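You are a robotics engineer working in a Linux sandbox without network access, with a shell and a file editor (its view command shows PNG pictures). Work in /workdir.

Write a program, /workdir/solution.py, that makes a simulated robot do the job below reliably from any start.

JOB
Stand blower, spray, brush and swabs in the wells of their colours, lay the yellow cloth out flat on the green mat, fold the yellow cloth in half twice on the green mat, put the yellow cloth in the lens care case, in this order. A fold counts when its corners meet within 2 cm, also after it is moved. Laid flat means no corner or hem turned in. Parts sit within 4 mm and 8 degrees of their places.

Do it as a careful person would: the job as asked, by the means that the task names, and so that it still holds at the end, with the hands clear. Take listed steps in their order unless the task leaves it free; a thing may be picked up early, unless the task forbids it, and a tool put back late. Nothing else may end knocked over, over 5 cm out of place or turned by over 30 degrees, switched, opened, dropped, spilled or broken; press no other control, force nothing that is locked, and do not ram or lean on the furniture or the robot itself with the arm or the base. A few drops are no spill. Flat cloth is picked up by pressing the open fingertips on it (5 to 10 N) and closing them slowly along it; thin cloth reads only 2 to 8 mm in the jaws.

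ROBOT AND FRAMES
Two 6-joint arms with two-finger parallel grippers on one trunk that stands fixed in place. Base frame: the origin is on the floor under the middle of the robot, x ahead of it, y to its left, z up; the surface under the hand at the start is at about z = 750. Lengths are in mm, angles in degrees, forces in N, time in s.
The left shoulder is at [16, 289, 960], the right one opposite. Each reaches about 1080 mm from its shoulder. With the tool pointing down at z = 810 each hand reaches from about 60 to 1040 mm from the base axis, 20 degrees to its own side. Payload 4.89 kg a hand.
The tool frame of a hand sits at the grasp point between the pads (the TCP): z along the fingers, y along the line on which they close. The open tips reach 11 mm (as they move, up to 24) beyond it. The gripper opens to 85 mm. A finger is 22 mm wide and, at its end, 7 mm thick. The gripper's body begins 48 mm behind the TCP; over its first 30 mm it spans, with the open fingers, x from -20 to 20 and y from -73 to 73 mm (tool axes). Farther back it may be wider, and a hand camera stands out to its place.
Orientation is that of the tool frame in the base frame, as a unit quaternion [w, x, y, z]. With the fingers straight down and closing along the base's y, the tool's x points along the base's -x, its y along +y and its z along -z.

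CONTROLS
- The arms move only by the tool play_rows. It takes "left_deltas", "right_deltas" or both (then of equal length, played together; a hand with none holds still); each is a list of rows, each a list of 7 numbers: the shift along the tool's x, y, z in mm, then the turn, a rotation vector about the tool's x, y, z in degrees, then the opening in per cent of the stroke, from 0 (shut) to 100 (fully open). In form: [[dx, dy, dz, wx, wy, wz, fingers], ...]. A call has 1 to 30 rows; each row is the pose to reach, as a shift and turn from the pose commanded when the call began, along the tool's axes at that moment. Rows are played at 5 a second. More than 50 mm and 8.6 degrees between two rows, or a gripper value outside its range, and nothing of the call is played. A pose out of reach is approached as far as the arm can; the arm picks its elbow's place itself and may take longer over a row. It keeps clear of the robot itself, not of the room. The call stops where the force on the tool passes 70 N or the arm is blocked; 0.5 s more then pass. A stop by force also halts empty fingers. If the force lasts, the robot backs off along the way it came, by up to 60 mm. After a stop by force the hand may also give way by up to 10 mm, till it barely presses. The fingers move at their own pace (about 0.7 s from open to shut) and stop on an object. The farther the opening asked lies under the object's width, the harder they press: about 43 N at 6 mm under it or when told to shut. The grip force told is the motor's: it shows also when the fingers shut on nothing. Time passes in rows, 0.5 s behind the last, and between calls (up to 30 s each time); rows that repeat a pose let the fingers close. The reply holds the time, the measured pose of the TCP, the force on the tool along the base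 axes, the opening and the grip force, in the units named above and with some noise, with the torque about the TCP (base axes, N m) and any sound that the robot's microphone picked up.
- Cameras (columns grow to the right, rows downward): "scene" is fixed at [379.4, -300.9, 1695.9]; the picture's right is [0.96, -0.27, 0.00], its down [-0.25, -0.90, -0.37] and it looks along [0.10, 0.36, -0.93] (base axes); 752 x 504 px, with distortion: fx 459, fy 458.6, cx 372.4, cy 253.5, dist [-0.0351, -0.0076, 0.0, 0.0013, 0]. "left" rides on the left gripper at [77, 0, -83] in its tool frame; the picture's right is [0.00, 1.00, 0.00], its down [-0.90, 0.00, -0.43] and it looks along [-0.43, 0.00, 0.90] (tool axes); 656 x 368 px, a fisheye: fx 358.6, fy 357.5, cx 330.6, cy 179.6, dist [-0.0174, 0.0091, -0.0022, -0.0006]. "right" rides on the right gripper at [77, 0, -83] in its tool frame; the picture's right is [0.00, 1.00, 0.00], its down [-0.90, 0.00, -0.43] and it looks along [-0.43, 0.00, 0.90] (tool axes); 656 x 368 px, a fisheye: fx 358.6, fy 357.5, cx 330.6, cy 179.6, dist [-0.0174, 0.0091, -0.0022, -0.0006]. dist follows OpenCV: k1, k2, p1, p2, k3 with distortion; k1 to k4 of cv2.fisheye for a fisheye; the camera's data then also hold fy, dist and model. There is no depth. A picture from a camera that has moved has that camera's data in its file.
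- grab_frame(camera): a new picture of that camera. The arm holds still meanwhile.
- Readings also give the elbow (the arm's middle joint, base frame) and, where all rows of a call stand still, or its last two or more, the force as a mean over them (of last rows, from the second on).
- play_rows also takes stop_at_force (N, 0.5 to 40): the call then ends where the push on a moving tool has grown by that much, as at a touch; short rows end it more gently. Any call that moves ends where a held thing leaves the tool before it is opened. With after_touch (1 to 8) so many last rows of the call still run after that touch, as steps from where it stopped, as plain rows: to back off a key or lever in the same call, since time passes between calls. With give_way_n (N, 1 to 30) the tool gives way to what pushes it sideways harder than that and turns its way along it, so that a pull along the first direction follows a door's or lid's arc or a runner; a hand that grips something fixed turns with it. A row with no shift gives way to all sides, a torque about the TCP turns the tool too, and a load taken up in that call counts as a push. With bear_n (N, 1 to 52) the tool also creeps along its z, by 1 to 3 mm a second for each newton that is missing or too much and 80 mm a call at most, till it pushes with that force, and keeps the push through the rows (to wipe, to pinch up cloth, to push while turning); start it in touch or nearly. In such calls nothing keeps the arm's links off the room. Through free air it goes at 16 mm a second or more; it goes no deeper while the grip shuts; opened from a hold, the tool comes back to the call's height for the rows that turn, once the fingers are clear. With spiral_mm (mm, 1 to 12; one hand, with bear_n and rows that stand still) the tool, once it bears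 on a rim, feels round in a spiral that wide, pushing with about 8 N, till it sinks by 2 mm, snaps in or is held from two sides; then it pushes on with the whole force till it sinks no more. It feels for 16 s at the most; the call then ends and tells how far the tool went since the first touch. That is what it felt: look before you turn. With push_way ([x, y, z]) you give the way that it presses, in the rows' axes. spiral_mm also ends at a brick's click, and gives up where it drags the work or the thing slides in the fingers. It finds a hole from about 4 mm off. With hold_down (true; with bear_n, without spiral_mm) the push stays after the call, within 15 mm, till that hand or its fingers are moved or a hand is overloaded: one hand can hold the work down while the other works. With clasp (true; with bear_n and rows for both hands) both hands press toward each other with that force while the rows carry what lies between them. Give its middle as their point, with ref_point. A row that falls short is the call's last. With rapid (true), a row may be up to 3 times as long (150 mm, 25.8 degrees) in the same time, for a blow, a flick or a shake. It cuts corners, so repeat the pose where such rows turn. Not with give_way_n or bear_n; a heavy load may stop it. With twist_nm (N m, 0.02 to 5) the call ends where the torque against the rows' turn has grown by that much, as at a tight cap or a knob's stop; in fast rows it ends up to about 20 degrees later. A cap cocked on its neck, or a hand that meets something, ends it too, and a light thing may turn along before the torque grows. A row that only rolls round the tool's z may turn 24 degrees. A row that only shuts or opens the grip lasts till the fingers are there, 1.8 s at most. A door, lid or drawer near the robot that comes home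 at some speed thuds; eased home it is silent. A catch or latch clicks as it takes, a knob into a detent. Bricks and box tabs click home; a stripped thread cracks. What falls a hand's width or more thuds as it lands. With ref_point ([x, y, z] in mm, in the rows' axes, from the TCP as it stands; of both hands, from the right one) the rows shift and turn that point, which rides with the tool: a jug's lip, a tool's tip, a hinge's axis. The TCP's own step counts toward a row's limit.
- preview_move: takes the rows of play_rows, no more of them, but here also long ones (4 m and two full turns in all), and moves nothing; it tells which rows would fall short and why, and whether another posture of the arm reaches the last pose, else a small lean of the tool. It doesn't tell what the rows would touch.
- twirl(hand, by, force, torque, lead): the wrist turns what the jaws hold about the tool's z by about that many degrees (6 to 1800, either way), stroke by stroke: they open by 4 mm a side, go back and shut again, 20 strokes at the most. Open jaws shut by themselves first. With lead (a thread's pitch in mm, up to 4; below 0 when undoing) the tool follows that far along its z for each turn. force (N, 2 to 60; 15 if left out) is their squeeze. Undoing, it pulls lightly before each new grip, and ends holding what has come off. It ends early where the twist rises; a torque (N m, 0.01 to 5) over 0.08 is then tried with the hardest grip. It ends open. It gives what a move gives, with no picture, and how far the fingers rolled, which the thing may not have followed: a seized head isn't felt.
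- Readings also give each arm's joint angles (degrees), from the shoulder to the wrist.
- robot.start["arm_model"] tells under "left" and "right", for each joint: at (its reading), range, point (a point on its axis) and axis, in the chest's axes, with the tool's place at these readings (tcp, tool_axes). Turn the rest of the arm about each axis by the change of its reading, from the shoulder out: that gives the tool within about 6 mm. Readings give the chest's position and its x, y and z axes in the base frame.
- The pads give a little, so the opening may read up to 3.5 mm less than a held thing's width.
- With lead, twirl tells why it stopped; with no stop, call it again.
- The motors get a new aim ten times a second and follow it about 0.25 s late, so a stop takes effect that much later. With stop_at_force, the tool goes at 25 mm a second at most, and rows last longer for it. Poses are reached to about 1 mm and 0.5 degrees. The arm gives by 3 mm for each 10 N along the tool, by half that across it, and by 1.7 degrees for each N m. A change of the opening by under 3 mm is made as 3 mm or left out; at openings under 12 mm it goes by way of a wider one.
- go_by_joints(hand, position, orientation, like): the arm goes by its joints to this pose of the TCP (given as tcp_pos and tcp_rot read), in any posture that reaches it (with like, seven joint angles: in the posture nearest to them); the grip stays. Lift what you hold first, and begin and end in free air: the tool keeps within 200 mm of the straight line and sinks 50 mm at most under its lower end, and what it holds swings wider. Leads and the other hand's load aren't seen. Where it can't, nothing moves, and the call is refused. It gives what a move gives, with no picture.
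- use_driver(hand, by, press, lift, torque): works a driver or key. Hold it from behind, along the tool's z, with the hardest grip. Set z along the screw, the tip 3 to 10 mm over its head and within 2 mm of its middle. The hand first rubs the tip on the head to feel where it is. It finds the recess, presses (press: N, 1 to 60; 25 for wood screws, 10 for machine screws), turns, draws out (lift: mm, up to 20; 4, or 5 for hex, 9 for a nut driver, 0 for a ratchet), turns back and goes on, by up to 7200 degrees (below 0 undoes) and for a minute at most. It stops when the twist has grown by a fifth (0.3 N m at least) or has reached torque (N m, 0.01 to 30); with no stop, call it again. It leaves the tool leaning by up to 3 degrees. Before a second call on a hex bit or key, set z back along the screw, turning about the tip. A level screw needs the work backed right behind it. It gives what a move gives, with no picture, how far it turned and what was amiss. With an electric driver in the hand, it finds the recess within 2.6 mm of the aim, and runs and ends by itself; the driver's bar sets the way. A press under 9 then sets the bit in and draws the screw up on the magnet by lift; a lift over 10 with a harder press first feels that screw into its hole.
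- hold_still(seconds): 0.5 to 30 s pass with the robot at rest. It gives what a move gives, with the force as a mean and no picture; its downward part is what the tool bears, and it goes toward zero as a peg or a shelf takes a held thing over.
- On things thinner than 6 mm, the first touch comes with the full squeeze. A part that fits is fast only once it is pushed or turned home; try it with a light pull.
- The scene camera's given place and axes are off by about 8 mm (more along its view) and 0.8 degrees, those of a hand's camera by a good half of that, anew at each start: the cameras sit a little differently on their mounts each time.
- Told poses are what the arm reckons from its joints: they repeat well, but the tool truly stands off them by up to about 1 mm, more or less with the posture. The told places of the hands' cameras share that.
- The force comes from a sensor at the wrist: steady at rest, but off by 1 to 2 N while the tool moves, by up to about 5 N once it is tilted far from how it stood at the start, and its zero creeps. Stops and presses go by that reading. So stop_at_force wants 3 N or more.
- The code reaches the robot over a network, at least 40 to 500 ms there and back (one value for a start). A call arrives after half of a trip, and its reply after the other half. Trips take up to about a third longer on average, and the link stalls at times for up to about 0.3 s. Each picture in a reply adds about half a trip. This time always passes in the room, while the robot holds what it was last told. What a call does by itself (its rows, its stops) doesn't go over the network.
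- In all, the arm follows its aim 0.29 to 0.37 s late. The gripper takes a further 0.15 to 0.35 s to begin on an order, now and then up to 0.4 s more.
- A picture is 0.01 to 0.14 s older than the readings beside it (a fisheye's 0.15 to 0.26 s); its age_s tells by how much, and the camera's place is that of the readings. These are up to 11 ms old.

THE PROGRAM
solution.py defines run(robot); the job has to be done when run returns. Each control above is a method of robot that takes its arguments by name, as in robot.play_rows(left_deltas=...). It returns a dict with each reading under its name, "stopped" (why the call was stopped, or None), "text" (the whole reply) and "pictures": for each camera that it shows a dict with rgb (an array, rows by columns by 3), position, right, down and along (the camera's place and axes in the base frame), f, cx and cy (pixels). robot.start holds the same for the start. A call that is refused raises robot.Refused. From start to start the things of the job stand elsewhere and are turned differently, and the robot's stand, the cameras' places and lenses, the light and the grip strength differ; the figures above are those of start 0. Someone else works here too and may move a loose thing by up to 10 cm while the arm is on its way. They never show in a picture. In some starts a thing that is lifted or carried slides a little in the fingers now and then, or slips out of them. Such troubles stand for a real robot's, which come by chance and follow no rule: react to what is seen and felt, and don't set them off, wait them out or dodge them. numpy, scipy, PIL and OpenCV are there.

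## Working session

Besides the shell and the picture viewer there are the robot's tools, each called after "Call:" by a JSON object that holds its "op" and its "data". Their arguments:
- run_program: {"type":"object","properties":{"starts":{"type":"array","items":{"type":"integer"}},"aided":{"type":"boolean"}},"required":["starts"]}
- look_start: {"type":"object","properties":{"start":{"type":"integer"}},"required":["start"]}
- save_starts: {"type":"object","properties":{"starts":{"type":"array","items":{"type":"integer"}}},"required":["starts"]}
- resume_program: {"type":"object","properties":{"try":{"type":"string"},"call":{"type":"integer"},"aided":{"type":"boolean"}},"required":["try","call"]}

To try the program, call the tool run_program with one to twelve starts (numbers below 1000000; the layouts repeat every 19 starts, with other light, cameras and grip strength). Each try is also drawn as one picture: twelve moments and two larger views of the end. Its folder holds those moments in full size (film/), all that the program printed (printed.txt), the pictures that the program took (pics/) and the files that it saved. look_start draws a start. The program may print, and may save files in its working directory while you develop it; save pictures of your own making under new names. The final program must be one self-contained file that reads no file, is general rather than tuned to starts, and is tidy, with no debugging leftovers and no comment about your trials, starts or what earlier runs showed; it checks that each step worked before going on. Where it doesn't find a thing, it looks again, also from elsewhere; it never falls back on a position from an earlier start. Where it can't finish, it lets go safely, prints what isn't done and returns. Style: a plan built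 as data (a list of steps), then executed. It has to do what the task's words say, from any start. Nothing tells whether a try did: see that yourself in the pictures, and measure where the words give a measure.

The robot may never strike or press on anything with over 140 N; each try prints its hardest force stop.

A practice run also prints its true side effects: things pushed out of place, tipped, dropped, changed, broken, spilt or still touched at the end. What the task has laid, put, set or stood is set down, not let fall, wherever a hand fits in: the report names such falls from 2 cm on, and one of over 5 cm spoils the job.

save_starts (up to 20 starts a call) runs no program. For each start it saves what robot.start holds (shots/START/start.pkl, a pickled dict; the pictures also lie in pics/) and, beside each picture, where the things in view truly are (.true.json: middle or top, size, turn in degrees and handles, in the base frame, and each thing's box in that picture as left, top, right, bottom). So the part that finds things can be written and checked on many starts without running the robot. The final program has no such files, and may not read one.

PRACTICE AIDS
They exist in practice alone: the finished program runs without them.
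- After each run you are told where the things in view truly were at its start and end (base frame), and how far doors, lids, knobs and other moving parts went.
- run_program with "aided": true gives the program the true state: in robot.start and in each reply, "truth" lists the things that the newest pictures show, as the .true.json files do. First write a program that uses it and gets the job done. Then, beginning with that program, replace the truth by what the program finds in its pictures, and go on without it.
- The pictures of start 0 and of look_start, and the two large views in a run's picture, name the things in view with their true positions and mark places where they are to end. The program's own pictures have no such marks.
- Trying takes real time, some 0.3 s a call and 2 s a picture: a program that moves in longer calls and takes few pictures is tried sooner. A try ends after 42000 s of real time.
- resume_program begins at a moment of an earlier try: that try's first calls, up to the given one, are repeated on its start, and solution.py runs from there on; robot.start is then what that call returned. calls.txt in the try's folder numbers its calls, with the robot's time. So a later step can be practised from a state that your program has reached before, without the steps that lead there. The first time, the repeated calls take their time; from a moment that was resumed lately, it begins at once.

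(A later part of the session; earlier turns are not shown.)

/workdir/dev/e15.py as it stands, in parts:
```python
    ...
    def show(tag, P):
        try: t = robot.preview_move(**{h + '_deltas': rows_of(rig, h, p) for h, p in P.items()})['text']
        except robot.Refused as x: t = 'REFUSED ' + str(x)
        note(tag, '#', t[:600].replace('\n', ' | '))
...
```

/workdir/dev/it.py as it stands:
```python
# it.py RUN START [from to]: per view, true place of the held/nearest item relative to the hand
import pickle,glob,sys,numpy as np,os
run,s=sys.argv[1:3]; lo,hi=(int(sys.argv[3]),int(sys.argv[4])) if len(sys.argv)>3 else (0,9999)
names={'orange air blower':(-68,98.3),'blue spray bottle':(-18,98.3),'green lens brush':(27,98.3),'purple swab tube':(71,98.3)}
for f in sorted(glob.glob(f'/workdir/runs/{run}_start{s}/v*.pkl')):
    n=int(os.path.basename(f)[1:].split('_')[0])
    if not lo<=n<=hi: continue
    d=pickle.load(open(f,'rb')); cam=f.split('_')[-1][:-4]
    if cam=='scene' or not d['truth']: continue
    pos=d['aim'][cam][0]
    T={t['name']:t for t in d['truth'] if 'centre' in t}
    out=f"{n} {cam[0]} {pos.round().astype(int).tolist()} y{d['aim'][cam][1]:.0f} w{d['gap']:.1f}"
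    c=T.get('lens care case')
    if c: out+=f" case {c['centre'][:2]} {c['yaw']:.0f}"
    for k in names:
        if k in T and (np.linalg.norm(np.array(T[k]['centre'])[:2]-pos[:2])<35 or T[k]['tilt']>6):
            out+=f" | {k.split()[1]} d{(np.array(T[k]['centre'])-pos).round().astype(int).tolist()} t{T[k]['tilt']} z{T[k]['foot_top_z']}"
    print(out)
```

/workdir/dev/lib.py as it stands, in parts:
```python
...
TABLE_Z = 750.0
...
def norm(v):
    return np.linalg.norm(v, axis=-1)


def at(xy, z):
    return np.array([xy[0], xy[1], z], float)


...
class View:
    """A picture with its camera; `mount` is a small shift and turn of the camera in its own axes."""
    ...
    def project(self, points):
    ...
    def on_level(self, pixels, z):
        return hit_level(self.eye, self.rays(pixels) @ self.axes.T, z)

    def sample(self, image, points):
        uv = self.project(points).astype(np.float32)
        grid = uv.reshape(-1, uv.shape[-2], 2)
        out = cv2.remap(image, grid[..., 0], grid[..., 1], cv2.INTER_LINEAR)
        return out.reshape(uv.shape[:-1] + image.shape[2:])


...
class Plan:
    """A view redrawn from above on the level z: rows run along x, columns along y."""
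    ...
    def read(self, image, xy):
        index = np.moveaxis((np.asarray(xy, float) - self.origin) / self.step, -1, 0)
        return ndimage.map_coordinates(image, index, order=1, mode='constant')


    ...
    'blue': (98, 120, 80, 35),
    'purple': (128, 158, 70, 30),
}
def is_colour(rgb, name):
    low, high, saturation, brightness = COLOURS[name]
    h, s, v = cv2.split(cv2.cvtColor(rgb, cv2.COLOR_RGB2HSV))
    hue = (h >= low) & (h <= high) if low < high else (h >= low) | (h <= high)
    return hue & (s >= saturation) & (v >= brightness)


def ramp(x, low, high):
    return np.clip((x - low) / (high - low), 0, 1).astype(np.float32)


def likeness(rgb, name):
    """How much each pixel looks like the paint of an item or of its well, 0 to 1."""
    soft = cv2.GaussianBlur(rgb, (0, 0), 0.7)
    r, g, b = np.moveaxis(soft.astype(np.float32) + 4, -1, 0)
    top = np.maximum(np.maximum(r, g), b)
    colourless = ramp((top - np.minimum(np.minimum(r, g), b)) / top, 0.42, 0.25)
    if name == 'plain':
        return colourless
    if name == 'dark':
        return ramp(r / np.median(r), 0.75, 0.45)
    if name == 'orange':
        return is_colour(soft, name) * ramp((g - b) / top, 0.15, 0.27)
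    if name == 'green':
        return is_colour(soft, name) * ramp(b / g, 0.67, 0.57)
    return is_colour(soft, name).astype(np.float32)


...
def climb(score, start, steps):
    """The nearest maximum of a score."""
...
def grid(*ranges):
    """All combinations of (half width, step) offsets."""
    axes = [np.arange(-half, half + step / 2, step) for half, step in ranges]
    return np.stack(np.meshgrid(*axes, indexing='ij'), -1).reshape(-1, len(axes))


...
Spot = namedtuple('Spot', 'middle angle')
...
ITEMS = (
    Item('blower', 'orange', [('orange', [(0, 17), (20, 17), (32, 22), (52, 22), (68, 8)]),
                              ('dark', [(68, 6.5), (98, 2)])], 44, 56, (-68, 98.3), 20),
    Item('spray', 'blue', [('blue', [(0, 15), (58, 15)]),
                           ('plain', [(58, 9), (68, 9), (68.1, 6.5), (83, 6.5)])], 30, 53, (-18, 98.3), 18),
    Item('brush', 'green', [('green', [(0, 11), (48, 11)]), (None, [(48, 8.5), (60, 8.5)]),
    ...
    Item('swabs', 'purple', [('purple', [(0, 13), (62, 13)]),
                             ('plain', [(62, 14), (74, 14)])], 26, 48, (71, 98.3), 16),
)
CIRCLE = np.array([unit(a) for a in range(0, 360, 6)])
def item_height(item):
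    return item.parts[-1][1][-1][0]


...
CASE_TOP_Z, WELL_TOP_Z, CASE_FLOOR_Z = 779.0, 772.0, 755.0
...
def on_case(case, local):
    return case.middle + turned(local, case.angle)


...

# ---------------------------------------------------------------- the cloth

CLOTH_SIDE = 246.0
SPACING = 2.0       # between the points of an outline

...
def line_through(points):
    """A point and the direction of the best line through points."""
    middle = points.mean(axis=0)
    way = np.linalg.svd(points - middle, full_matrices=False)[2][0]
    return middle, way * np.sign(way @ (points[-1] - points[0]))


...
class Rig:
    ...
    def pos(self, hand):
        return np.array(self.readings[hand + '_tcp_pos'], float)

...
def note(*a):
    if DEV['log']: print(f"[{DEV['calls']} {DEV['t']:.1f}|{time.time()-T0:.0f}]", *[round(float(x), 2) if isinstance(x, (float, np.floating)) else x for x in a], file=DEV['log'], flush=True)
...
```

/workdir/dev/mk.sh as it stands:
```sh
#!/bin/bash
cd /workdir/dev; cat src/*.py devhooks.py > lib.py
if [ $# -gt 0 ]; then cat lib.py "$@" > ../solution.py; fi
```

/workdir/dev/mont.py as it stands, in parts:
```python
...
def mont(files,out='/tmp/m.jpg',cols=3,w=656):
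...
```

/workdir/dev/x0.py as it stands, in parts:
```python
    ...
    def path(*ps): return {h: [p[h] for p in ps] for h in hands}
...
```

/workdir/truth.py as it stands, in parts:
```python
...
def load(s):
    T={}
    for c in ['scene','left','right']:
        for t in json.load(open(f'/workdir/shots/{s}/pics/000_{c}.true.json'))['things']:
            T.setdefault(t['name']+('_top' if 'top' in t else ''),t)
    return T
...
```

```bash
cd /workdir/dev; for a in "16 28 42" "48 14 46" "5 44 72" "27 28 60"; do set -- $a; echo "== $1"; python3 it.py 017 $1 $2 $3 | cut -c1-200; done; grep -E "^\[(3[2-6]) " ../runs/017_start16/log.txt | cut -c1-230;  grep -E "^\[(1[89]|2[01]|3[4-6]) " ../runs/017_start48/log.txt | grep move| cut -c1-230
```

```text
== 16
29 l [669, -205, 904] y3 w54.5 case [718.0, 335.0] -176 | spray d[0, -1, -113] t0 z[750.0, 833.0]
31 l [670, -204, 861] y3 w54.5 case [718.0, 335.0] -176 | spray d[-1, -2, -70] t0 z[750.0, 833.0]
40 l [650, 292, 1067] y-0 w85.2 case [718.0, 335.0] -176 | spray d[-15, -178, -300] t90 z[748.0, 786.0]
42 r [648, -266, 1067] y0 w85.2 case [718.0, 335.0] -176 | spray d[-14, 380, -300] t90 z[748.0, 786.0]
== 48
14 l [551, -218, 905] y17 w68.5 case [677.0, 358.0] -167 | air d[-1, -1, -106] t0 z[750.0, 848.0]
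16 l [551, -219, 873] y17 w68.5 case [677.0, 358.0] -167 | air d[-1, 0, -74] t0 z[750.0, 848.0]
25 l [601, 291, 1067] y0 w85.3 case [677.0, 358.0] -167 | air d[49, -120, -291] t81 z[738.0, 814.0]
27 r [602, -268, 1068] y-0 w85.3 case [677.0, 358.0] -167 | air d[48, 439, -292] t81 z[738.0, 814.0]
30 l [653, 162, 905] y8 w68.0 case [677.0, 358.0] -167 | air d[-3, 9, -129] t81 z[738.0, 814.0]
32 l [643, 163, 873] y8 w68.0 case [677.0, 358.0] -167 | air d[7, 8, -97] t81 z[738.0, 814.0]
38 l [641, 163, 901] y8 w68.5 case [677.0, 358.0] -167 | air d[10, 10, -125] t81 z[738.0, 814.0]
42 l [601, 291, 1067] y-0 w85.3 case [677.0, 358.0] -167 | air d[50, -118, -291] t81 z[738.0, 814.0]
44 r [602, -270, 1068] y-0 w85.3 case [677.0, 358.0] -167 | air d[49, 444, -292] t81 z[738.0, 814.0]
== 5
44 l [591, -216, 903] y19 w45.6 case [655.0, 334.0] 18 | lens d[-1, -2, -109] t0 z[750.0, 838.0]
46 l [593, -217, 867] y19 w45.6 case [655.0, 334.0] 18 | lens d[-3, -1, -73] t0 z[750.0, 838.0]
51 l [665, 393, 845] y18 w21.9 case [655.0, 334.0] 18 | lens d[-5, -8, -43] t14 z[755.0, 848.0]
57 l [665, 395, 844] y17 w22.5 case [641.0, 378.0] 17 | lens d[-6, -6, -42] t13 z[756.0, 848.0]
59 l [665, 395, 1014] y17 w22.5 case [641.0, 378.0] 17 | lens d[-6, -6, -42] t13 z[926.0, 1018.0]
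61 l [651, 437, 845] y17 w22.5 case [641.0, 378.0] 17 | lens d[-5, -7, -41] t14 z[757.0, 850.0]
71 l [603, 342, 1067] y-0 w85.2 case [636.0, 385.0] 22 | lens d[123, -164, -304] t89 z[747.0, 780.0]
== 27
29 r [387, -275, 905] y-78 w54.9 case [535.0, 241.0] 98 | spray d[0, 0, -114] t0 z[750.0, 833.0]
31 r [387, -276, 860] y-78 w54.9 case [535.0, 241.0] 98 | spray d[0, 1, -69] t0 z[750.0, 833.0]
36 r [484, 215, 849] y-82 w29.7 case [535.0, 241.0] 98 | spray d[0, 0, -15] t0 z[792.0, 875.0]
42 r [484, 216, 848] y-82 w29.7 case [536.0, 242.0] 98 | spray d[0, 0, -16] t1 z[791.0, 874.0]
48 r [486, 214, 847] y-82 w29.7 case [535.0, 238.0] 100 | spray d[-1, 0, -20] t1 z[786.0, 869.0]
58 r [442, 0, 905] y-76 w54.9 case [532.0, 232.0] 101 | air d[10, 142, -96] t9 z[756.0, 862.0] | spray d[-4, -5, -112] t0 z[752.0, 835.0]
60 r [439, -7, 861] y-76 w54.9 case [532.0, 232.0] 101 | air d[13, 149, -52] t9 z[756.0, 862.0] | spray d[-1, 2, -68] t0 z[752.0, 835.0]
[32 71.3|317] move None {} ('left', array([ 669.3, -204.3,  861.1]), array([0.2, 0.1, 0.1]), 54.5)
[33 74.5|327] move None {'stop_at_force': 5} ('left', array([ 669.1, -204.4,  802.3]), array([ 0.4,  0.1, -0.1]), 54.5)
[34 76.9|336] move None {} ('left', array([ 669.1, -204.3,  803.6]), array([0.4, 0. , 2.4]), 29.5)
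[35 80.3|353] move stopped in row 14 (left hand): the held thing left the tool; the commanded pose is now the measured one {} ('left', array([721.9, 175.5, 844.3]), array([ 0.1,  0. , -0.2]), 22.8)
[36 81.5|357] move None {} ('left', array([722. , 175.9, 924.3]), array([-0.1,  0.1, -0.4]), 85.2)
[18 47.9|210] move None {'stop_at_force': 5} ('left', array([ 549.9, -219.6,  806.4]), array([-0.6,  0. ,  0.3]), 68.5)
[19 49.9|219] move None {} ('left', array([ 549.9, -219.6,  806.4]), array([-0.4, -0.2,  0.4]), 43.3)
[20 54.1|239] move stopped in row 18 (left hand): the held thing left the tool; the commanded pose is now the measured one {} ('left', array([698.6, 175.2, 850. ]), array([-0.3, -0.1,  0.3]), 36.8)
[21 56.0|246] move None {} ('left', array([698.9, 175.5, 929.7]), array([-0.4,  0. , -0.2]), 85.3)
[34 94.8|380] move None {'stop_at_force': 5} ('left', array([641.7, 163.2, 806. ]), array([-0.3, -0.2,  0.3]), 68.0)
[35 97.7|390] move stopped in row 3 (left hand): the held thing left the tool; the commanded pose is now the measured one {} ('left', array([642.6, 163. , 815.6]), array([-0.9, -0.7,  8.6]), 28.8)
[36 98.9|395] move None {} ('left', array([642.8, 163.1, 892.2]), array([-0.2, -0.5,  0.1]), 85.3)
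```

```bash
cd /workdir/dev; cat mont.py; python3 - <<'E'
import pickle,glob,cv2,numpy as np
def im(r,n):
    f=glob.glob(f'/workdir/runs/{r}/v{n:03d}_*.pkl')[0]; return pickle.load(open(f,'rb'))['pic']['rgb'][...,::-1]
import os
for r in ['017_start61','017_start5','017_start27']: print(r,[os.path.basename(f)[1:6] for f in sorted(glob.glob(f'/workdir/runs/{r}/v*'))][:22])
E
```

```text
import sys,glob,cv2,numpy as np,pickle,os
def rd(f):
    if f.endswith('.pkl'): return pickle.load(open(f,'rb'))['pic']['rgb'][:,:,::-1].copy()
    return cv2.imread(f)
def mont(files,out='/tmp/m.jpg',cols=3,w=656):
    ims=[]
    for f in files:
        im=rd(f) if isinstance(f,str) else f
        im=cv2.resize(im,(w,int(im.shape[0]*w/im.shape[1])),interpolation=cv2.INTER_AREA if w<im.shape[1] else cv2.INTER_CUBIC)
        if isinstance(f,str): cv2.putText(im,os.path.basename(f)[:-4],(4,16),0,.55,(255,255,255),2)
        ims.append(im)
    rows=[]
    for i in range(0,len(ims),cols):
        r=ims[i:i+cols];h=max(a.shape[0] for a in r);R=np.zeros((h,w*cols,3),np.uint8)
        for j,a in enumerate(r):R[:a.shape[0],j*w:(j+1)*w]=a
        rows.append(R)
    cv2.imwrite(out,np.vstack(rows),[1,90])
if __name__=='__main__':
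    mont(sys.argv[3:],cols=int(sys.argv[1]),w=int(sys.argv[2]))
017_start61 ['014_r', '016_r', '021_r', '027_r', '030_l', '032_l', '038_l', '044_l', '046_l', '048_l', '053_l', '059_l', '061_l', '063_l', '069_l', '075_l', '077_l', '080_r', '091_l', '092_r', '105_l', '106_r']
017_start5 ['014_l', '016_l', '021_l', '027_l', '029_l', '031_l', '036_l', '042_l', '044_l', '046_l', '051_l', '057_l', '059_l', '061_l', '069_s', '071_l', '073_r', '075_s', '077_l', '079_r', '081_s', '083_l']
017_start27 ['014_r', '016_r', '021_r', '027_r', '029_r', '031_r', '036_r', '042_r', '048_r', '058_r', '060_r', '065_r', '067_r', '069_r', '075_r', '077_r', '079_r', '084_r', '090_r', '092_r', '094_r', '100_r']
```

```bash
cd /workdir/runs; python3 ../dev/mont.py 3 600 017_start61/v021_right.pkl 017_start61/v038_left.pkl 017_start61/v053_left.pkl 017_start61/v069_left.pkl 017_start5/v051_left.pkl 017_start27/v048_right.pkl 017_start16/v040_left.pkl 017_start48/v030_left.pkl 017_start5/v071_left.pkl
```

```text
(no output)
```

View /tmp/m.jpg

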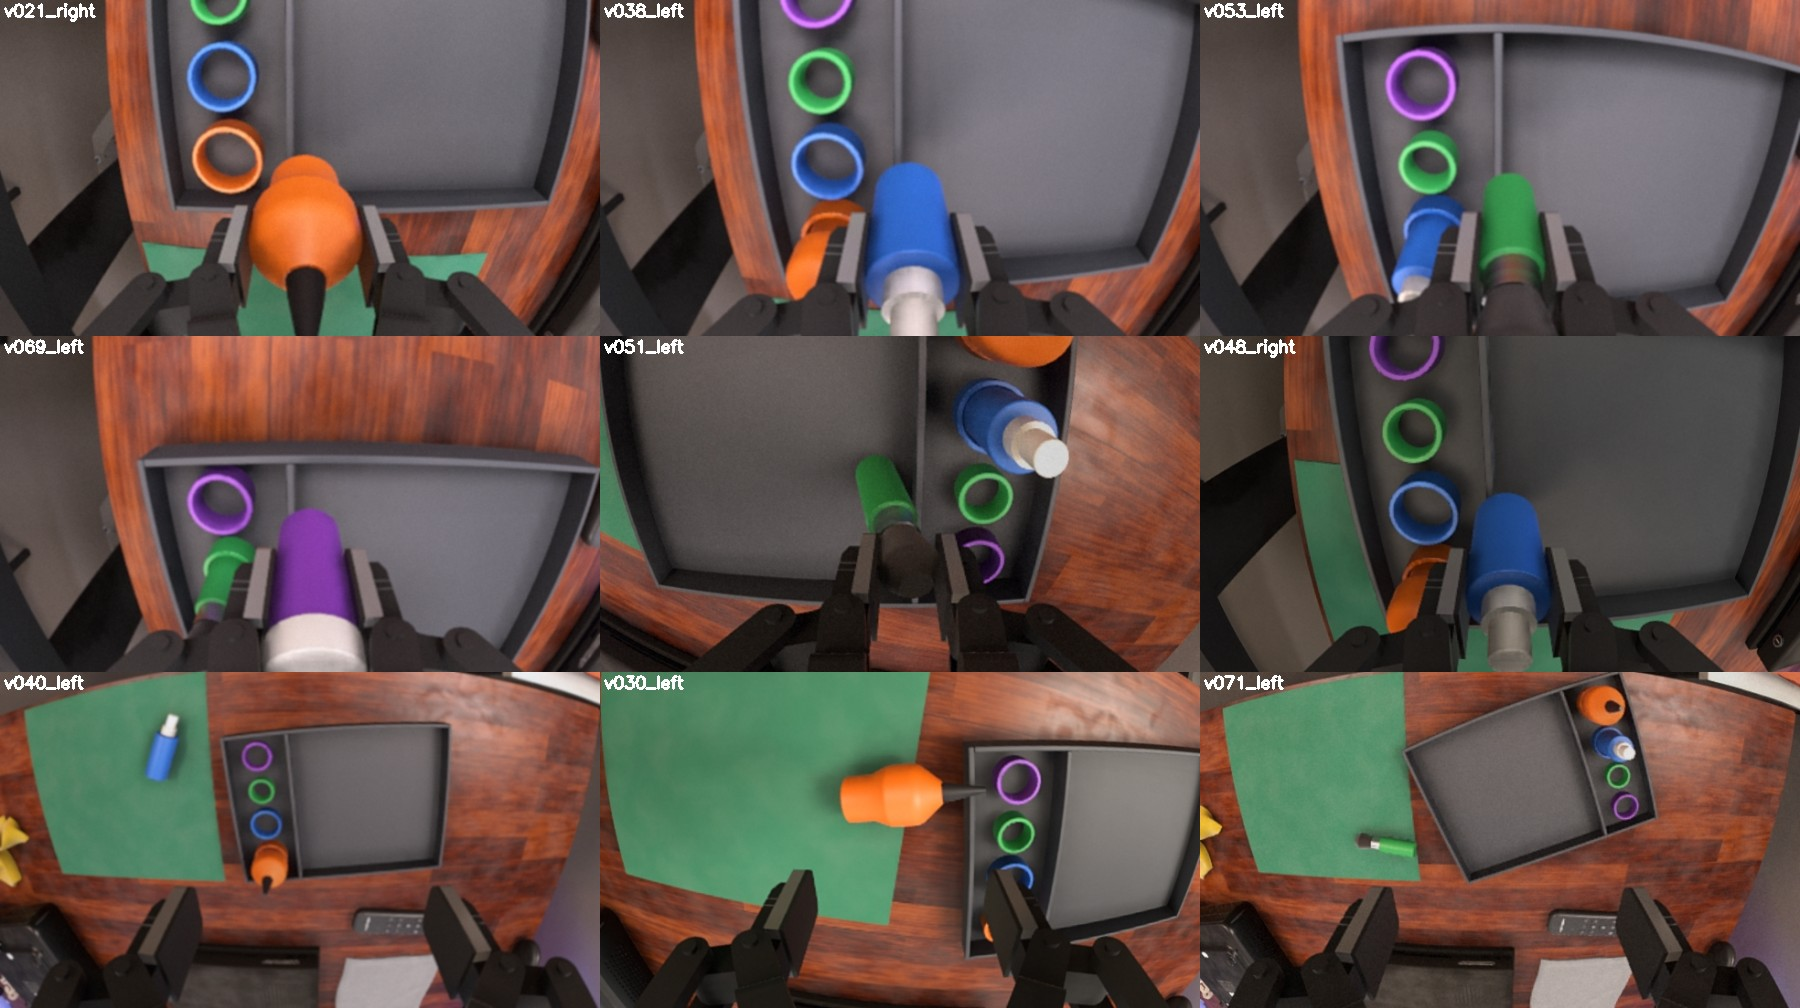

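```bash
cd /workdir/dev; python3 - <<'E'
import pickle,glob,cv2,numpy as np,json,sys
sys.path.insert(0,'.')
from mont import mont
ims=[]
for s in (3,18,13):
    st=pickle.load(open(f'../shots/{s}/start.pkl','rb'))
    for cam in ('scene','right'):
        T=json.load(open(f'../shots/{s}/pics/000_{cam}.true.json')); T=T if isinstance(T,list) else T['things']
        b=[t['box'] for t in T if t['name']=='yellow cloth' and 'box' in t]
        im=st['pictures'][cam]['rgb'][...,::-1]
        if not b: ims.append(np.zeros((300,400,3),np.uint8)); continue
        l,t,r,bo=b[0]; cx,cy=(l+r)//2,(t+bo)//2; h=max(r-l,bo-t)*0.8
        ims.append(cv2.resize(cv2.getRectSubPix(np.ascontiguousarray(im),(int(h*2),int(h*1.5)),(cx,cy)),(400,300),interpolation=cv2.INTER_CUBIC))
mont(ims[0::2]+ims[1::2],cols=3,w=400)
E
ls ../runs | grep -E "start(3|18|22|37|41|56|60|75|13|32)$"
```

```text
005_start13
005_start3
006_start3
017_start32
```

View /tmp/m.jpg

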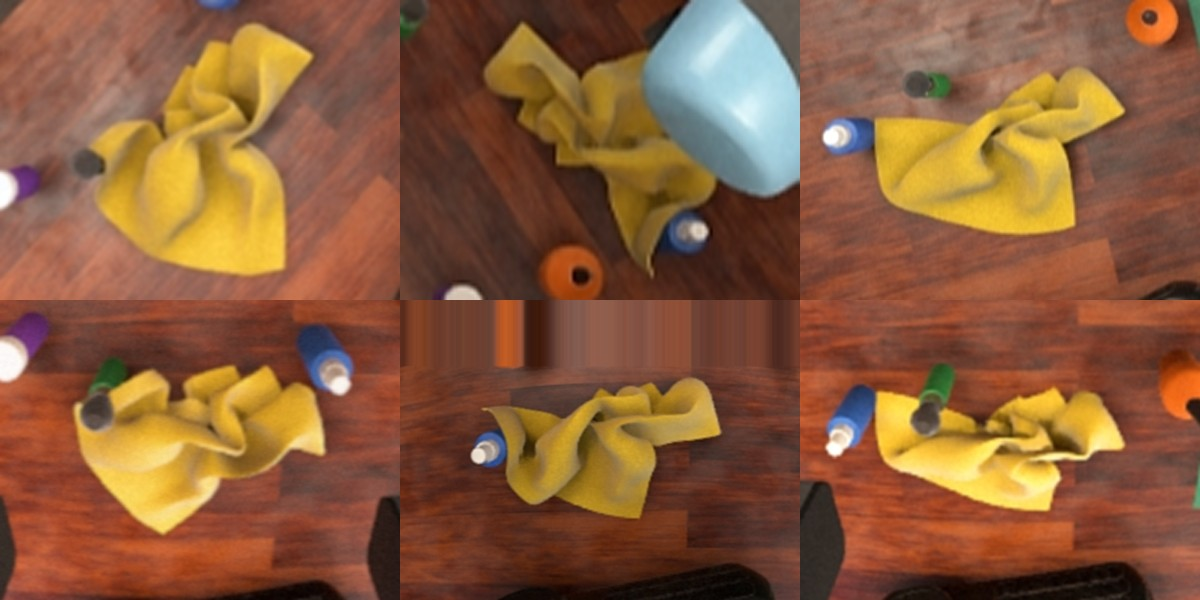

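```bash
cd /workdir/dev; cp -r src src_022; python3 - <<'E'
p='src/20_vision.py'; s=open(p).read()
s=s.replace("""                             ('plain', [(62, 14), (74, 14)])], 26, 48, (71, 98.3), 16),""","""                             ('plain', [(62, 14), (74, 14)])], 28, 58, (71, 98.3), 16),""")
new='''

# ---------------------------------------------------------------- items in any pose

UP = np.array([0.0, 0.0, 1.0])
Sight = namedtuple('Sight', 'foot axis')     # axis: the way from the foot to the head


def tilt_of(axis):
    return float(np.degrees(np.arccos(np.clip(axis[2], -1, 1))))


def swung(axis, by):
    """An axis swung about two directions across it, by degrees."""
    across = np.linalg.svd(axis[None])[2][1:]
    return Rot.from_rotvec(np.asarray(by) @ across, degrees=True).apply(axis)


def hull(pixels):
    return cv2.convexHull(np.int32(pixels.reshape(-1, 2) * 8))


def paint_of(view, item, case):
    """How much each pixel shows an item's paint, and where that can be told: not behind fingers or cloth, nor at its well."""
    telling = view.clear * ~is_colour(view.rgb, 'yellow')
    rim = on_case(case, item.well + (item.well_radius + 3) * CIRCLE)
    well = view.project([[at(xy, z) for xy in rim] for z in (CASE_FLOOR_Z, WELL_TOP_Z + 1)])
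    if well.min() > -999:
        cv2.fillConvexPoly(telling, hull(well), 0, shift=3)
    return likeness(view.rgb, item.colour) * telling, telling


def paint_places(views, item, case, near):
    """The middles of patches of an item's colour and size, the nearest first."""
    places = []
    for view in views:
        plan = Plan(view, near, 600, TABLE_Z + 25, 3.0)
        paint = view.sample(paint_of(view, item, case)[0], np.dstack([plan.xy, np.full(plan.seen.shape, plan.z)]))
        count, _, stats, middles = cv2.connectedComponentsWithStats(np.uint8(ndimage.binary_opening(paint > 0.5, np.ones((3, 3)))))
        for area, place in zip(stats[1:, cv2.CC_STAT_AREA] * 9, plan.place(middles[1:])):
            if 200 < area < 6000 and all(norm(place - known) > 45 for known in places):
                places.append(place)
    return sorted(places, key=lambda place: norm(place - near))


class Patch:
    """The patch of an item's colour that a view shows round a point, to compare with drawings of the item."""

    def __init__(self, view, item, point, case):
        self.view = view
        paint, self.telling = paint_of(view, item, case)
        labels = ndimage.label(ndimage.binary_opening(paint > 0.4, np.ones((3, 3))))[0]
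        uv = view.project(point + grid((24, 4), (24, 4), (0, 1))).round().astype(int)
        met = np.unique(ndimage.map_coordinates(labels, uv.T[::-1], order=0))
        self.paint = paint * ndimage.binary_dilation(np.isin(labels, met[met > 0]), iterations=2)
        self.area = self.paint.sum()
        knots = np.array([(*knot, number) for number, (_, profile) in enumerate(item.parts, 1) for knot in profile])
        self.heights, self.radii, self.numbers = knots.T
        self.pieces = np.flatnonzero(np.diff(self.numbers) == 0)

    def drawing(self, sight):
        """A window of the picture, and the number of the part that each of its pixels would show."""
        middles = sight.foot + self.heights[:, None] * sight.axis
        uv = self.view.project(middles[:, None] + self.radii[:, None, None] * (CIRCLE[::3] @ np.linalg.svd(sight.axis[None])[2][1:]))
        low, high = (np.int32(np.clip(edge, 0, self.paint.shape[::-1])) for edge in (uv.min(axis=(0, 1)) - 8, uv.max(axis=(0, 1)) + 8))
        parts = np.zeros(np.maximum(high - low, 0)[::-1], np.uint8)
        for k in self.pieces[::1 if (self.view.eye - middles[1]) @ sight.axis > 0 else -1] if parts.size else []:
            cv2.fillConvexPoly(parts, hull(uv[k:k + 2] - low), int(self.numbers[k]), shift=3)
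        return np.s_[low[1]:high[1], low[0]:high[0]], parts

    def overlap(self, sight):
        """The share that the patch and the drawn body have in common."""
        window, parts = self.drawing(sight)
        body = (parts == 1) & (self.telling[window] > 0)
        common = self.paint[window][body].sum()
        return common / max(body.sum() + self.area - common, 1)

    def head_contrast(self, sight):
        """How much the place of the drawn head differs from what is round it, 0 to 1."""
        window, parts = self.drawing(sight)
        head = (parts > 1) & (self.telling[window] > 0)
        beside = ndimage.binary_dilation(head, iterations=6) & ~ndimage.binary_dilation(parts > 0, iterations=2)
        if head.sum() < 10 or beside.sum() < 10:
            return 0.0
        logs = np.log(self.view.rgb[window] + 20.0)
        return np.minimum(norm(logs[head][:, None] - logs[beside][::4]).min(axis=1) * 3, 1).mean()

    def pixels(self):
        return np.argwhere(self.paint > 0.5)[:, ::-1]


def fit_item(views, item, near, case):
    """How an item stands or lies, from views at some distance from each other; None if it is not there."""
    patches = [Patch(view, item, at(near, TABLE_Z + 25), case) for view in views]
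    if min(patch.area for patch in patches) < 100:
        return None
    height = min(np.arange(TABLE_Z + 8, TABLE_Z + 70, 2),
                 key=lambda z: np.ptp([p.view.on_level(p.pixels().mean(axis=0), z)[0] for p in patches], axis=0).sum())
    middle, way = line_through(np.concatenate([p.view.on_level(p.pixels()[::5], height) for p in patches]))
    fits = []
    for seed in (UP, at(way, 0), at(-way, 0)):
        def sight(x):
            axis = swung(seed, x[3:])
            return Sight(x[:3] - axis * item.parts[0][1][-1][0] / 2, axis)

        best = [*middle, height, 0, 0]
        for scale in (1.0, 0.4):
            best, overlap = climb(lambda x: np.mean([p.overlap(sight(x)) for p in patches]), best, scale * np.array([4, 4, 4, 15, 15]))
        fits.append((overlap + 0.3 * np.mean([p.head_contrast(sight(best)) for p in patches]), overlap, sight(best)))
    note('fits', [(round(float(f[0]), 2), round(float(f[1]), 2), f[2].foot.round(), f[2].axis.round(2)) for f in fits])
    _, overlap, found = max(fits, key=lambda fit: fit[0])
    return found if overlap > 0.55 else None


def stands_at(view, item, foot, case):
    """Whether a view shows an item upright on a place."""
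    patch = Patch(view, item, foot + 30 * UP, case)

    def overlap(x):
        return patch.overlap(Sight(foot + at(x[2:], 0), swung(UP, x[:2]))) - 0.004 * norm(x[2:]) ** 2

    best, share = climb(overlap, np.zeros(4), [4, 4, 1, 1])
    note('stands', item.name, norm(best[:2]), best[2:], share)
    return share > 0.55 and norm(best[:2]) < 6.5


def slid_by(view, item, foot, case):
    """How far a held item has slid down from where its foot should be; None if it is far down or askew."""
    patch = Patch(view, item, foot + 30 * UP, case)
    overlap, slide = max((patch.overlap(Sight(foot - slide * UP, UP)), slide) for slide in range(-3, 20))
    note('slid', item.name, slide, overlap)
    return slide if overlap > 0.75 and slide < 12 else None
'''
s=s.replace("\n\n# ---------------------------------------------------------------- the cloth\n", new+"\n\n# ---------------------------------------------------------------- the cloth\n")
open(p,'w').write(s)
E
./mk.sh; cat > /tmp/t1.py <<'E'
import sys; sys.path.insert(0,'/workdir/dev')
import lib; from lib import *
import glob
NAMES=['orange air blower','blue spray bottle','green lens brush','purple swab tube']
out=[]
lib.note=lambda *a: out.append(a)
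res={'held':[], 'well':[], 'table':[], 'bad':[]}
for f in sorted(glob.glob('/workdir/runs/017_start*/v*.pkl')):
    if 'scene' in f: continue
    n=int(os.path.basename(f)[1:4])
    if n>170: continue
    d=pickle.load(open(f,'rb')); cam=f.split('_')[-1][:-4]; T={t['name']:t for t in d['truth'] if 'centre' in t}
    if 'lens care case' not in T: continue
    c=T['lens care case']; case=Spot(np.array(c['centre'][:2]),c['yaw']); pos=d['aim'][cam][0]; v=None
    for it,nm in zip(ITEMS,NAMES):
        t=T.get(nm)
        if not t: continue
        xy=np.array(t['centre'][:2]); dist=norm(xy-pos[:2]); tag=f.split('start')[1][:-4]
        if dist>25 or pos[2]>930: continue
        v=v or View(d['pic'],d['mount'],d['gap']); out.clear()
        gh=48 if it.name=='swabs' else it.grip_height
        if d['gap']<it.width+3 and pos[2]<880:
            slid_by(v,it,pos-gh*UP,case); res['held'].append((tag,it.name,out[0][2],round(float(out[0][3]),2),'true',round(pos[2]-gh-t['foot_top_z'][0]),t['tilt']))
        elif norm(xy-on_case(case,it.well))<25:
            stands_at(v,it,at(on_case(case,it.well),755),case); res['well'].append((tag,it.name,round(float(out[0][2]),1),round(float(out[0][4]),2),'true',t['tilt'],t['foot_top_z'][0]))
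        else:
            stands_at(v,it,at(xy,750),case); res['table'].append((tag,it.name,round(float(out[0][2]),1),round(float(out[0][4]),2),'true',t['tilt']))
for k in ('held','well','table'):
    print(k,len(res[k]))
    for it in ITEMS:
        r=[x for x in res[k] if x[1]==it.name]
        print(' ',it.name,' '.join(f"{x[2]}/{x[3]}"+(f"[{x[0]} {x[5:]}]" if (k=='held' and (abs(x[5])>2 or x[6]>2)) or (k!='held' and x[5]>2) else '') for x in r[:26]))
E
time python3 /tmp/t1.py
```

```text
held 50
  blower 1/0.77 0/0.86 4/0.91 0/0.84 1/0.92 1/0.86 0/0.89 1/0.9 -1/0.86 0/0.79 -1/0.88
  spray -2/0.92 0/0.96 4/0.98[27/v036_right (4, 0)] 3/0.98[27/v042_right (4, 1)] 7/0.97[27/v048_right (8, 1)] -1/0.98 -1/0.98 -2/0.98 0/0.94 0/0.97 1/0.98 0/0.97 0/0.97 0/0.94 -1/0.94
  brush 0/0.93 -3/0.86 -1/0.95 -1/0.96 -2/0.96 -1/0.95 2/0.97 19/0.13[5/v051_left (40, 14)] 19/0.21[5/v057_left (38, 13)] 19/0.21[5/v061_left (38, 14)] -1/0.93 0/0.92 1/0.96 -2/0.88
  swabs 0/0.97 0/0.98 -1/0.98 1/0.97 0/0.97 0/0.96 1/0.99 0/0.97 0/0.95 -2/0.96
well 40
  blower 1.3/0.88 2.1/0.82 3.3/0.85 1.8/0.89 1.2/0.88 2.6/0.86 0.7/0.88 3.3/0.85 1.3/0.86 2.2/0.84 1.0/0.88
  spray 1.2/0.91 1.5/0.85 1.3/0.82 0.5/0.87 2.8/0.84 1.7/0.84 0.7/0.92 1.9/0.9 1.1/0.81 1.2/0.8 2.0/0.75
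  brush 0.0/0.0 0.0/0.0 0.0/0.0 0.0/0.0 0.0/0.0 0.0/0.0 0.0/0.0 0.0/0.0 0.0/0.0 0.0/0.0 0.0/0.0
  swabs 0.0/0.0 4.0/0.0[32/v098_left (73, 759.0)] 0.0/0.0 0.0/0.0 0.0/0.0 0.0/0.0 0.0/0.0
table 163
  blower 1.2/0.9 1.4/0.86 1.0/0.9 0.8/0.9 1.0/0.22 0.4/0.64 0.3/0.97 0.5/0.98 0.6/0.65 0.5/0.7 0.5/0.92 0.5/0.93 1.7/0.9 0.9/0.92 0.5/0.9 1.3/0.92 47.7/0.73[48/v030_left (81,)] 45.3/0.72[48/v032_left (81,)] 49.5/0.74[48/v038_left (81,)] 51.3/0.7[48/v047_left (81,)] 48.6/0.73[48/v049_left (81,)] 50.5/0.7[48/v058_left (81,)] 48.7/0.74[48/v060_left (81,)] 47.2/0.73[48/v062_left (81,)] 51.9/0.71[48/v071_left (81,)] 51.0/0.71[48/v080_left (81,)]
  spray 1.5/0.86 0.9/0.88 1.3/0.86 1.3/0.88 40.6/0.76[16/v047_left (90,)] 42.5/0.78[16/v049_left (90,)] 41.5/0.77[16/v051_left (90,)] 46.4/0.77[16/v055_left (90,)] 42.5/0.77[16/v066_left (90,)] 42.4/0.78[16/v068_left (90,)] 41.9/0.78[16/v070_left (90,)] 43.2/0.78[16/v074_left (90,)] 43.2/0.77[16/v078_left (90,)] 44.0/0.76[16/v080_left (90,)] 40.6/0.78[16/v082_left (90,)] 43.9/0.78[16/v088_left (90,)] 41.7/0.79[16/v090_left (90,)] 43.0/0.78[16/v092_left (90,)] 45.2/0.77[16/v098_left (90,)] 40.9/0.76[16/v100_left (90,)] 40.5/0.77[16/v102_left (90,)] 41.0/0.78[16/v106_left (90,)] 44.6/0.8[16/v112_left (90,)] 2.3/0.87 1.4/0.9 1.3/0.9
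  brush 0.9/0.9 1.0/0.94 0.4/0.93 0.9/0.91 2.8/0.81 3.7/0.83 0.5/0.93 0.7/0.95 3.9/0.9 1.6/0.94 3.3/0.92 1.0/0.95 2.8/0.83 3.5/0.86 0.1/0.86 0.2/0.85 1.7/0.78 3.1/0.8 3.3/0.91 2.2/0.91 1.7/0.89 3.2/0.9 77.0/0.86[5/v090_left (89,)] 87.7/0.83[5/v092_left (89,)] 87.4/0.86[5/v098_left (89,)] 70.4/0.84[5/v100_left (89,)]
  swabs 3.1/0.57 2.0/0.75 1.9/0.5 4.0/0.79 1.7/0.9 1.0/0.93 1.0/0.93 0.7/0.95 2.5/0.89 1.9/0.92 1.8/0.85 1.4/0.9 0.8/0.87 1.1/0.87 3.0/0.66 1.6/0.77 1.9/0.88 1.6/0.91 2.3/0.73 0.4/0.77 1.6/0.93 1.2/0.95 0.2/0.96 0.3/0.97 1.8/0.85 0.9/0.9
real	0m9.631s
user	0m7.715s
sys	0m0.765s
```

```bash
cd /workdir/dev; cat > /tmp/t2.py <<'E'
import sys; sys.path.insert(0,'/workdir/dev')
import lib; from lib import *
import glob
from mont import mont
NAMES=['orange air blower','blue spray bottle','green lens brush','purple swab tube']
out=[]; lib.note=lambda *a: out.append(a); ims=[]; cnt={}
for f in sorted(glob.glob('/workdir/runs/017_start*/v*.pkl')):
    if 'scene' in f or int(os.path.basename(f)[1:4])>120: continue
    d=pickle.load(open(f,'rb')); cam=f.split('_')[-1][:-4]; T={t['name']:t for t in d['truth'] if 'centre' in t}
    if 'lens care case' not in T: continue
    c=T['lens care case']; case=Spot(np.array(c['centre'][:2]),c['yaw']); pos=d['aim'][cam][0]
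    for it,nm in zip(ITEMS,NAMES):
        t=T.get(nm)
        if not t or t['tilt']>5: continue
        xy=np.array(t['centre'][:2])
        if norm(xy-pos[:2])>25 or pos[2]>930 or d['gap']<it.width+3: continue
        v=View(d['pic'],d['mount'],d['gap']); out.clear(); foot=at(xy,t['foot_top_z'][0]); stands_at(v,it,foot,case)
        key=(it.name,out[0][4]<.1)
        if out[0][4]<0.66 and cnt.get(key,0)<(1 if key[1] else 3):
            cnt[key]=cnt.get(key,0)+1
            p=Patch(v,it,foot+30*UP,case); u=v.project(foot+40*UP).astype(int)
            im=v.rgb[...,::-1].copy(); m=np.dstack([p.paint*255,p.telling*80,paint_of(v,it,case)[0]*255]).astype(np.uint8)
            w,parts=p.drawing(Sight(foot,UP)); m[w][parts==1,1]=200
            a=[cv2.getRectSubPix(x,(200,200),(int(u[0]),int(u[1]))) for x in (im,m)]; ims.append(np.hstack(a)); print(f[-26:],it.name,round(out[0][4],2),pos[2].round())
mont(ims,cols=4,w=400)
E
python3 /tmp/t2.py
```

```text
s/017_start0/v062_left.pkl brush 0.0 915.0
s/017_start0/v064_left.pkl swabs 0.57 905.0
017_start21/v014_right.pkl blower 0.22 905.0
017_start21/v016_right.pkl blower 0.64 872.0
017_start21/v073_right.pkl swabs 0.5 905.0
/017_start21/v101_left.pkl swabs 0.0 914.0
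017_start27/v014_right.pkl blower 0.65 905.0
```

View /tmp/m.jpg

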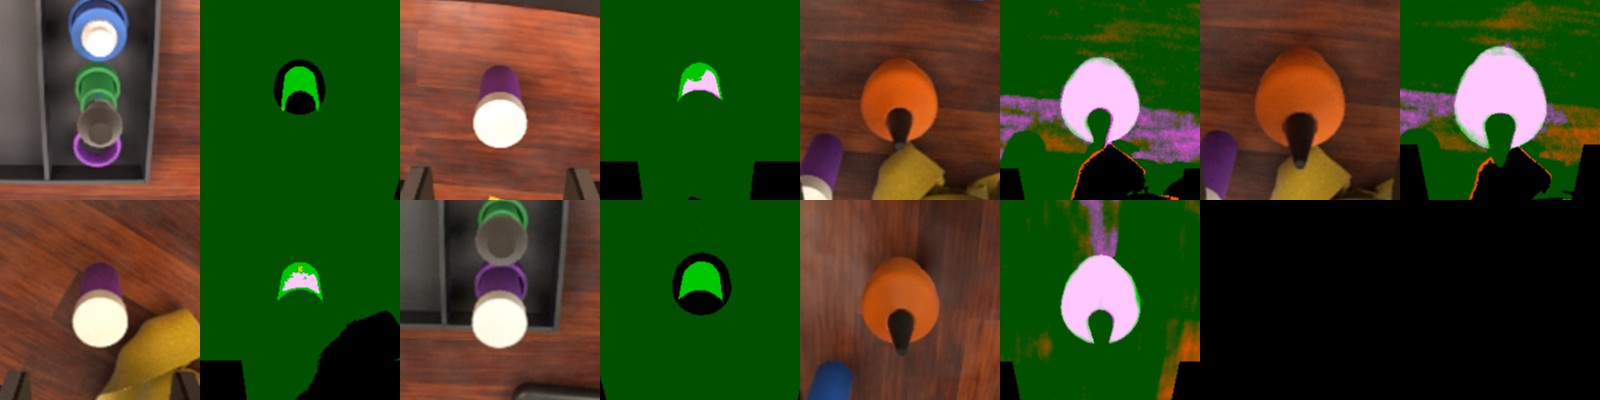

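```bash
cd /workdir/dev; cat > /tmp/t3.py <<'E'
import sys; sys.path.insert(0,'/workdir/dev')
import lib; from lib import *
import glob
lib.note=lambda *a: 0
for f in sorted(glob.glob('/workdir/runs/017_start*/v01[46]_*.pkl')+glob.glob('/workdir/runs/017_start*/v021_*.pkl')):
    d=pickle.load(open(f,'rb')); T={t['name']:t for t in d['truth'] if 'centre' in t}; t=T.get('orange air blower')
    if not t or 'scene' in f or '016' in f[-16:]: continue
    c=T.get('lens care case'); case=Spot(np.array([0,900.]),0); v=View(d['pic'],d['mount'],d['gap']); foot=at(t['centre'][:2],t['foot_top_z'][0])
    p=Patch(v,ITEMS[0],foot+30*UP,case); w,parts=p.drawing(Sight(foot,UP)); M=np.zeros(v.clear.shape,np.uint8); M[w]=parts
    if (M==1).sum()<200: continue
    r,g,b=np.moveaxis(cv2.GaussianBlur(v.rgb,(0,0),.7).astype(np.float32)+4,-1,0); f1=(g-b)/r; f2=np.log(g/b)
    body=ndimage.binary_erosion(M==1,iterations=4)&(v.clear>0); wood=is_colour(v.rgb,'wood')&~ndimage.binary_dilation(M>0,iterations=8)&~ndimage.binary_dilation(is_colour(v.rgb,'yellow'),iterations=4)
    print(f[-22:-4],'f1',np.percentile(f1[body],[5,50]).round(2),np.percentile(f1[wood],[50,98]).round(2),'f2',np.percentile(f2[body],[5,50]).round(2),np.percentile(f2[wood],[50,98]).round(2),'all',np.percentile(f2[is_colour(v.rgb,'wood')],[25,50]).round(2))
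E
python3 /tmp/t3.py
```

```text
_start0/v014_right f1 [0.26 0.3 ] [0.1  0.18] f2 [0.8  1.04] [0.13 0.41] all [0.1  0.14]
_start0/v021_right f1 [0.2  0.26] [0.1  0.25] f2 [0.5  0.79] [0.14 0.69] all [0.1  0.18]
_start16/v014_left f1 [0.26 0.29] [0.11 0.21] f2 [0.68 1.13] [0.18 0.62] all [0.12 0.2 ]
_start16/v021_left f1 [0.21 0.28] [0.09 0.24] f2 [0.66 1.04] [0.15 0.76] all [0.11 0.18]
start21/v014_right f1 [0.27 0.32] [0.16 0.27] f2 [0.99 1.5 ] [0.36 0.91] all [0.27 0.37]
start27/v014_right f1 [0.28 0.31] [0.13 0.25] f2 [0.83 1.17] [0.24 0.8 ] all [0.17 0.25]
start27/v021_right f1 [0.21 0.29] [0.12 0.29] f2 [0.53 1.03] [0.15 1.1 ] all [0.14 0.19]
_start32/v014_left f1 [0.29 0.33] [0.12 0.23] f2 [1.   1.13] [0.24 0.69] all [0.17 0.25]
_start32/v021_left f1 [0.24 0.31] [0.12 0.24] f2 [0.77 1.33] [0.22 0.69] all [0.15 0.24]
_start44/v014_left f1 [0.24 0.33] [0.1  0.24] f2 [0.7 1.3] [0.19 0.71] all [0.12 0.2 ]
_start44/v021_left f1 [0.22 0.28] [0.11 0.29] f2 [0.61 0.94] [0.22 1.11] all [0.15 0.28]
_start48/v014_left f1 [0.28 0.33] [0.14 0.22] f2 [0.96 1.45] [0.26 0.65] all [0.17 0.27]
7_start5/v014_left f1 [0.27 0.31] [0.13 0.22] f2 [0.8  1.29] [0.25 0.65] all [0.16 0.25]
7_start5/v021_left f1 [0.23 0.3 ] [0.11 0.22] f2 [0.76 1.29] [0.19 0.59] all [0.13 0.21]
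_start53/v014_left f1 [0.28 0.34] [0.12 0.22] f2 [0.86 1.35] [0.23 0.61] all [0.13 0.24]
_start53/v021_left f1 [0.22 0.31] [0.11 0.21] f2 [0.67 1.24] [0.19 0.49] all [0.13 0.21]
start61/v014_right f1 [0.25 0.3 ] [0.1  0.22] f2 [0.6  0.95] [0.2  0.66] all [0.11 0.21]
start61/v021_right f1 [0.22 0.28] [0.08 0.23] f2 [0.49 0.85] [0.14 0.66] all [0.08 0.18]
_start68/v014_left f1 [0.25 0.3 ] [0.11 0.22] f2 [0.76 1.28] [0.19 0.68] all [0.12 0.2 ]
_start68/v021_left f1 [0.2  0.26] [0.09 0.26] f2 [0.59 0.97] [0.12 0.83] all [0.09 0.16]
start74/v014_right f1 [0.3  0.33] [0.14 0.24] f2 [1.3  1.47] [0.28 0.72] all [0.17 0.29]
```

```bash
cd /workdir/dev; python3 - <<'E'
p='src/20_vision.py'; s=open(p).read()
s=s.replace("'purple': (128, 158, 70, 30)","'purple': (128, 165, 70, 30)")
s=s.replace("""        return is_colour(soft, name) * ramp((g - b) / top, 0.15, 0.27)
""","""        wood = np.percentile(np.append((g / b)[is_colour(soft, 'wood')], 1.15), 25)
        return is_colour(soft, name) * ramp((g - b) / top, 0.15, 0.27) * ramp(g / b / wood, 1.3, 1.75)
""")
s=s.replace("""        common = self.paint[window][body].sum()
        return common / max(body.sum() + self.area - common, 1)""","""        common = self.paint[window][body].sum()
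        return common / max(body.sum() + (self.paint[window].sum() * 3 + self.area) / 4 - common, 1)""")
open(p,'w').write(s)
E
./mk.sh; python3 /tmp/t1.py | grep -E "blower|swabs" | cut -c1-330
cat > /tmp/t4.py <<'E'
import sys; sys.path.insert(0,'/workdir/dev')
import lib; from lib import *
import glob
NAMES=['orange air blower','blue spray bottle','green lens brush','purple swab tube']
def L(r,n):
    d=pickle.load(open(glob.glob(f'/workdir/runs/017_start{r}/v{n:03d}_*')[0],'rb')); return View(d['pic'],d['mount'],d['gap']),{t['name']:t for t in d['truth'] if 'centre' in t}
lib.note=lambda *a: print('  ',*a)
for r,ns,k,ov in ((16,(40,47),1,(38,40,42)),(48,(25,30),0,(23,25,27)),(5,(71,90),2,(69,71,73)),(5,(44,46),2,None),(61,(14,16),0,None)):
    V_=[L(r,n) for n in ns]; T=V_[0][1]; t=T[NAMES[k]]; T={**L(r,ns[0])[1],**T}; c=T.get('lens care case',{'centre':[0,900],'yaw':0}); case=Spot(np.array(c['centre'][:2]),c['yaw'])
    print(r,t['centre'],t['tilt'],t['yaw']); t0=time.time()
    if ov: print('  places',np.round(paint_places([L(r,n)[0] for n in ov],ITEMS[k],case,np.array(t['centre'][:2])+[40,40])).tolist())
    s=fit_item([v for v,_ in V_],ITEMS[k],np.array(t['centre'][:2])+5,case); print('  ->',s and (s.foot+s.axis*item_height(ITEMS[k])/2,tilt_of(s.axis)),round(time.time()-t0,1))
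E
python3 /tmp/t4.py | cut -c1-330
```

```text
  blower 4/0.72 0/0.86 4/0.9 0/0.74 1/0.91 1/0.82 0/0.88 1/0.89 -1/0.8 0/0.77 -1/0.79
  swabs 0/0.97 0/0.97 -1/0.98 1/0.98 0/0.97 -1/0.96 1/0.99 0/0.97 0/0.95 -2/0.96
  blower 1.3/0.87 2.5/0.8 4.2/0.85 1.6/0.87 1.1/0.87 2.8/0.85 0.2/0.84 3.6/0.77 0.9/0.79 2.2/0.8 1.5/0.86
  swabs 0.0/0.0 4.0/0.0[32/v098_left (73, 759.0)] 0.0/0.0 0.0/0.0 0.0/0.0 0.0/0.0 0.0/0.0
  blower 1.4/0.89 1.4/0.85 0.8/0.91 0.7/0.91 0.7/0.91 0.2/0.9 0.7/0.94 0.6/0.94 0.3/0.91 0.4/0.92 0.4/0.92 0.6/0.91 1.6/0.89 1.3/0.91 0.7/0.92 1.4/0.92 46.7/0.67[48/v030_left (81,)] 45.7/0.72[48/v032_left (81,)] 47.7/0.69[48/v038_left (81,)] 49.7/0.67[48/v047_left (81,)] 47.6/0.68[48/v049_left (81,)] 51.5/0.67[48/v058_left (81,)
  swabs 1.7/0.89 0.7/0.9 2.3/0.9 1.6/0.95 2.0/0.91 1.2/0.94 0.5/0.97 0.3/0.97 1.5/0.94 1.1/0.96 0.8/0.92 0.5/0.93 0.8/0.87 1.1/0.87 1.0/0.91 1.0/0.93 2.2/0.88 0.9/0.91 1.4/0.91 0.4/0.93 1.0/0.96 0.3/0.96 0.1/0.96 0.2/0.98 1.0/0.91 0.4/0.93
16 [635.0, 114.0, 767.0] 90 -114.0
  places [[647.0, 109.0], [114.0, 355.0]]
   fits [(0.93, 0.91, array([620., 122., 765.]), array([ 0.91, -0.41,  0.1 ])), (0.92, 0.91, array([621., 122., 766.]), array([ 0.91, -0.42,  0.04])), (1.25, 0.95, array([672.,  99., 767.]), array([-0.91,  0.41,  0.03]))]
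  -> (array([634.39, 115.58, 768.79]), 88.00620292121164) 0.3
48 [650.0, 171.0, 776.0] 81 -157.0
  places [[654.0, 157.0], [654.0, -148.0], [773.0, -212.0], [836.0, -210.0], [825.0, -278.0], [890.0, 721.0]]
   fits [(0.78, 0.74, array([642., 181., 792.]), array([ 0.32, -0.87, -0.38])), (0.74, 0.72, array([645., 186., 778.]), array([ 0.25, -0.97, -0.05])), (0.92, 0.83, array([663., 125., 764.]), array([-0.28,  0.93,  0.24]))]
  -> (array([649.61, 170.77, 776.18]), 76.04841860641253) 0.3
5 [726.0, 178.0, 763.0] 89 169.0
  places [[730.0, 198.0]]
   fits [(0.51, 0.49, array([729., 186., 749.]), array([ 0.15, -0.01,  0.99])), (0.92, 0.89, array([726., 175., 765.]), array([ 0.19,  0.98, -0.08])), (1.16, 0.91, array([734., 221., 765.]), array([-0.14, -0.99, -0.07]))]
  -> (array([727.66, 177.2 , 761.37]), 94.2266173527481) 0.3
5 [590.0, -218.0, 794.0] 0 -27.0
   fits [(1.08, 0.88, array([ 590., -218.,  759.]), array([0.  , 0.01, 1.  ])), (0.96, 0.78, array([ 593., -216.,  758.]), array([ 0.21,  0.06, -0.98])), (0.71, 0.67, array([ 593., -214.,  750.]), array([-0.08, -0.43,  0.9 ]))]
  -> (array([ 590.14, -217.12,  803.36]), 0.5604426368035864) 0.3
61 [439.0, -151.0, 799.0] 0 -53.0
   fits [(1.14, 0.87, array([ 439., -153.,  745.]), array([ 0.  , -0.03,  1.  ])), (0.66, 0.6, array([ 438., -121.,  768.]), array([ 0.04, -0.98,  0.22])), (0.71, 0.67, array([ 453., -174.,  758.]), array([-0.45,  0.64,  0.62]))]
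  -> (array([ 439.44, -154.03,  794.03]), 1.690359978217535) 0.3
```

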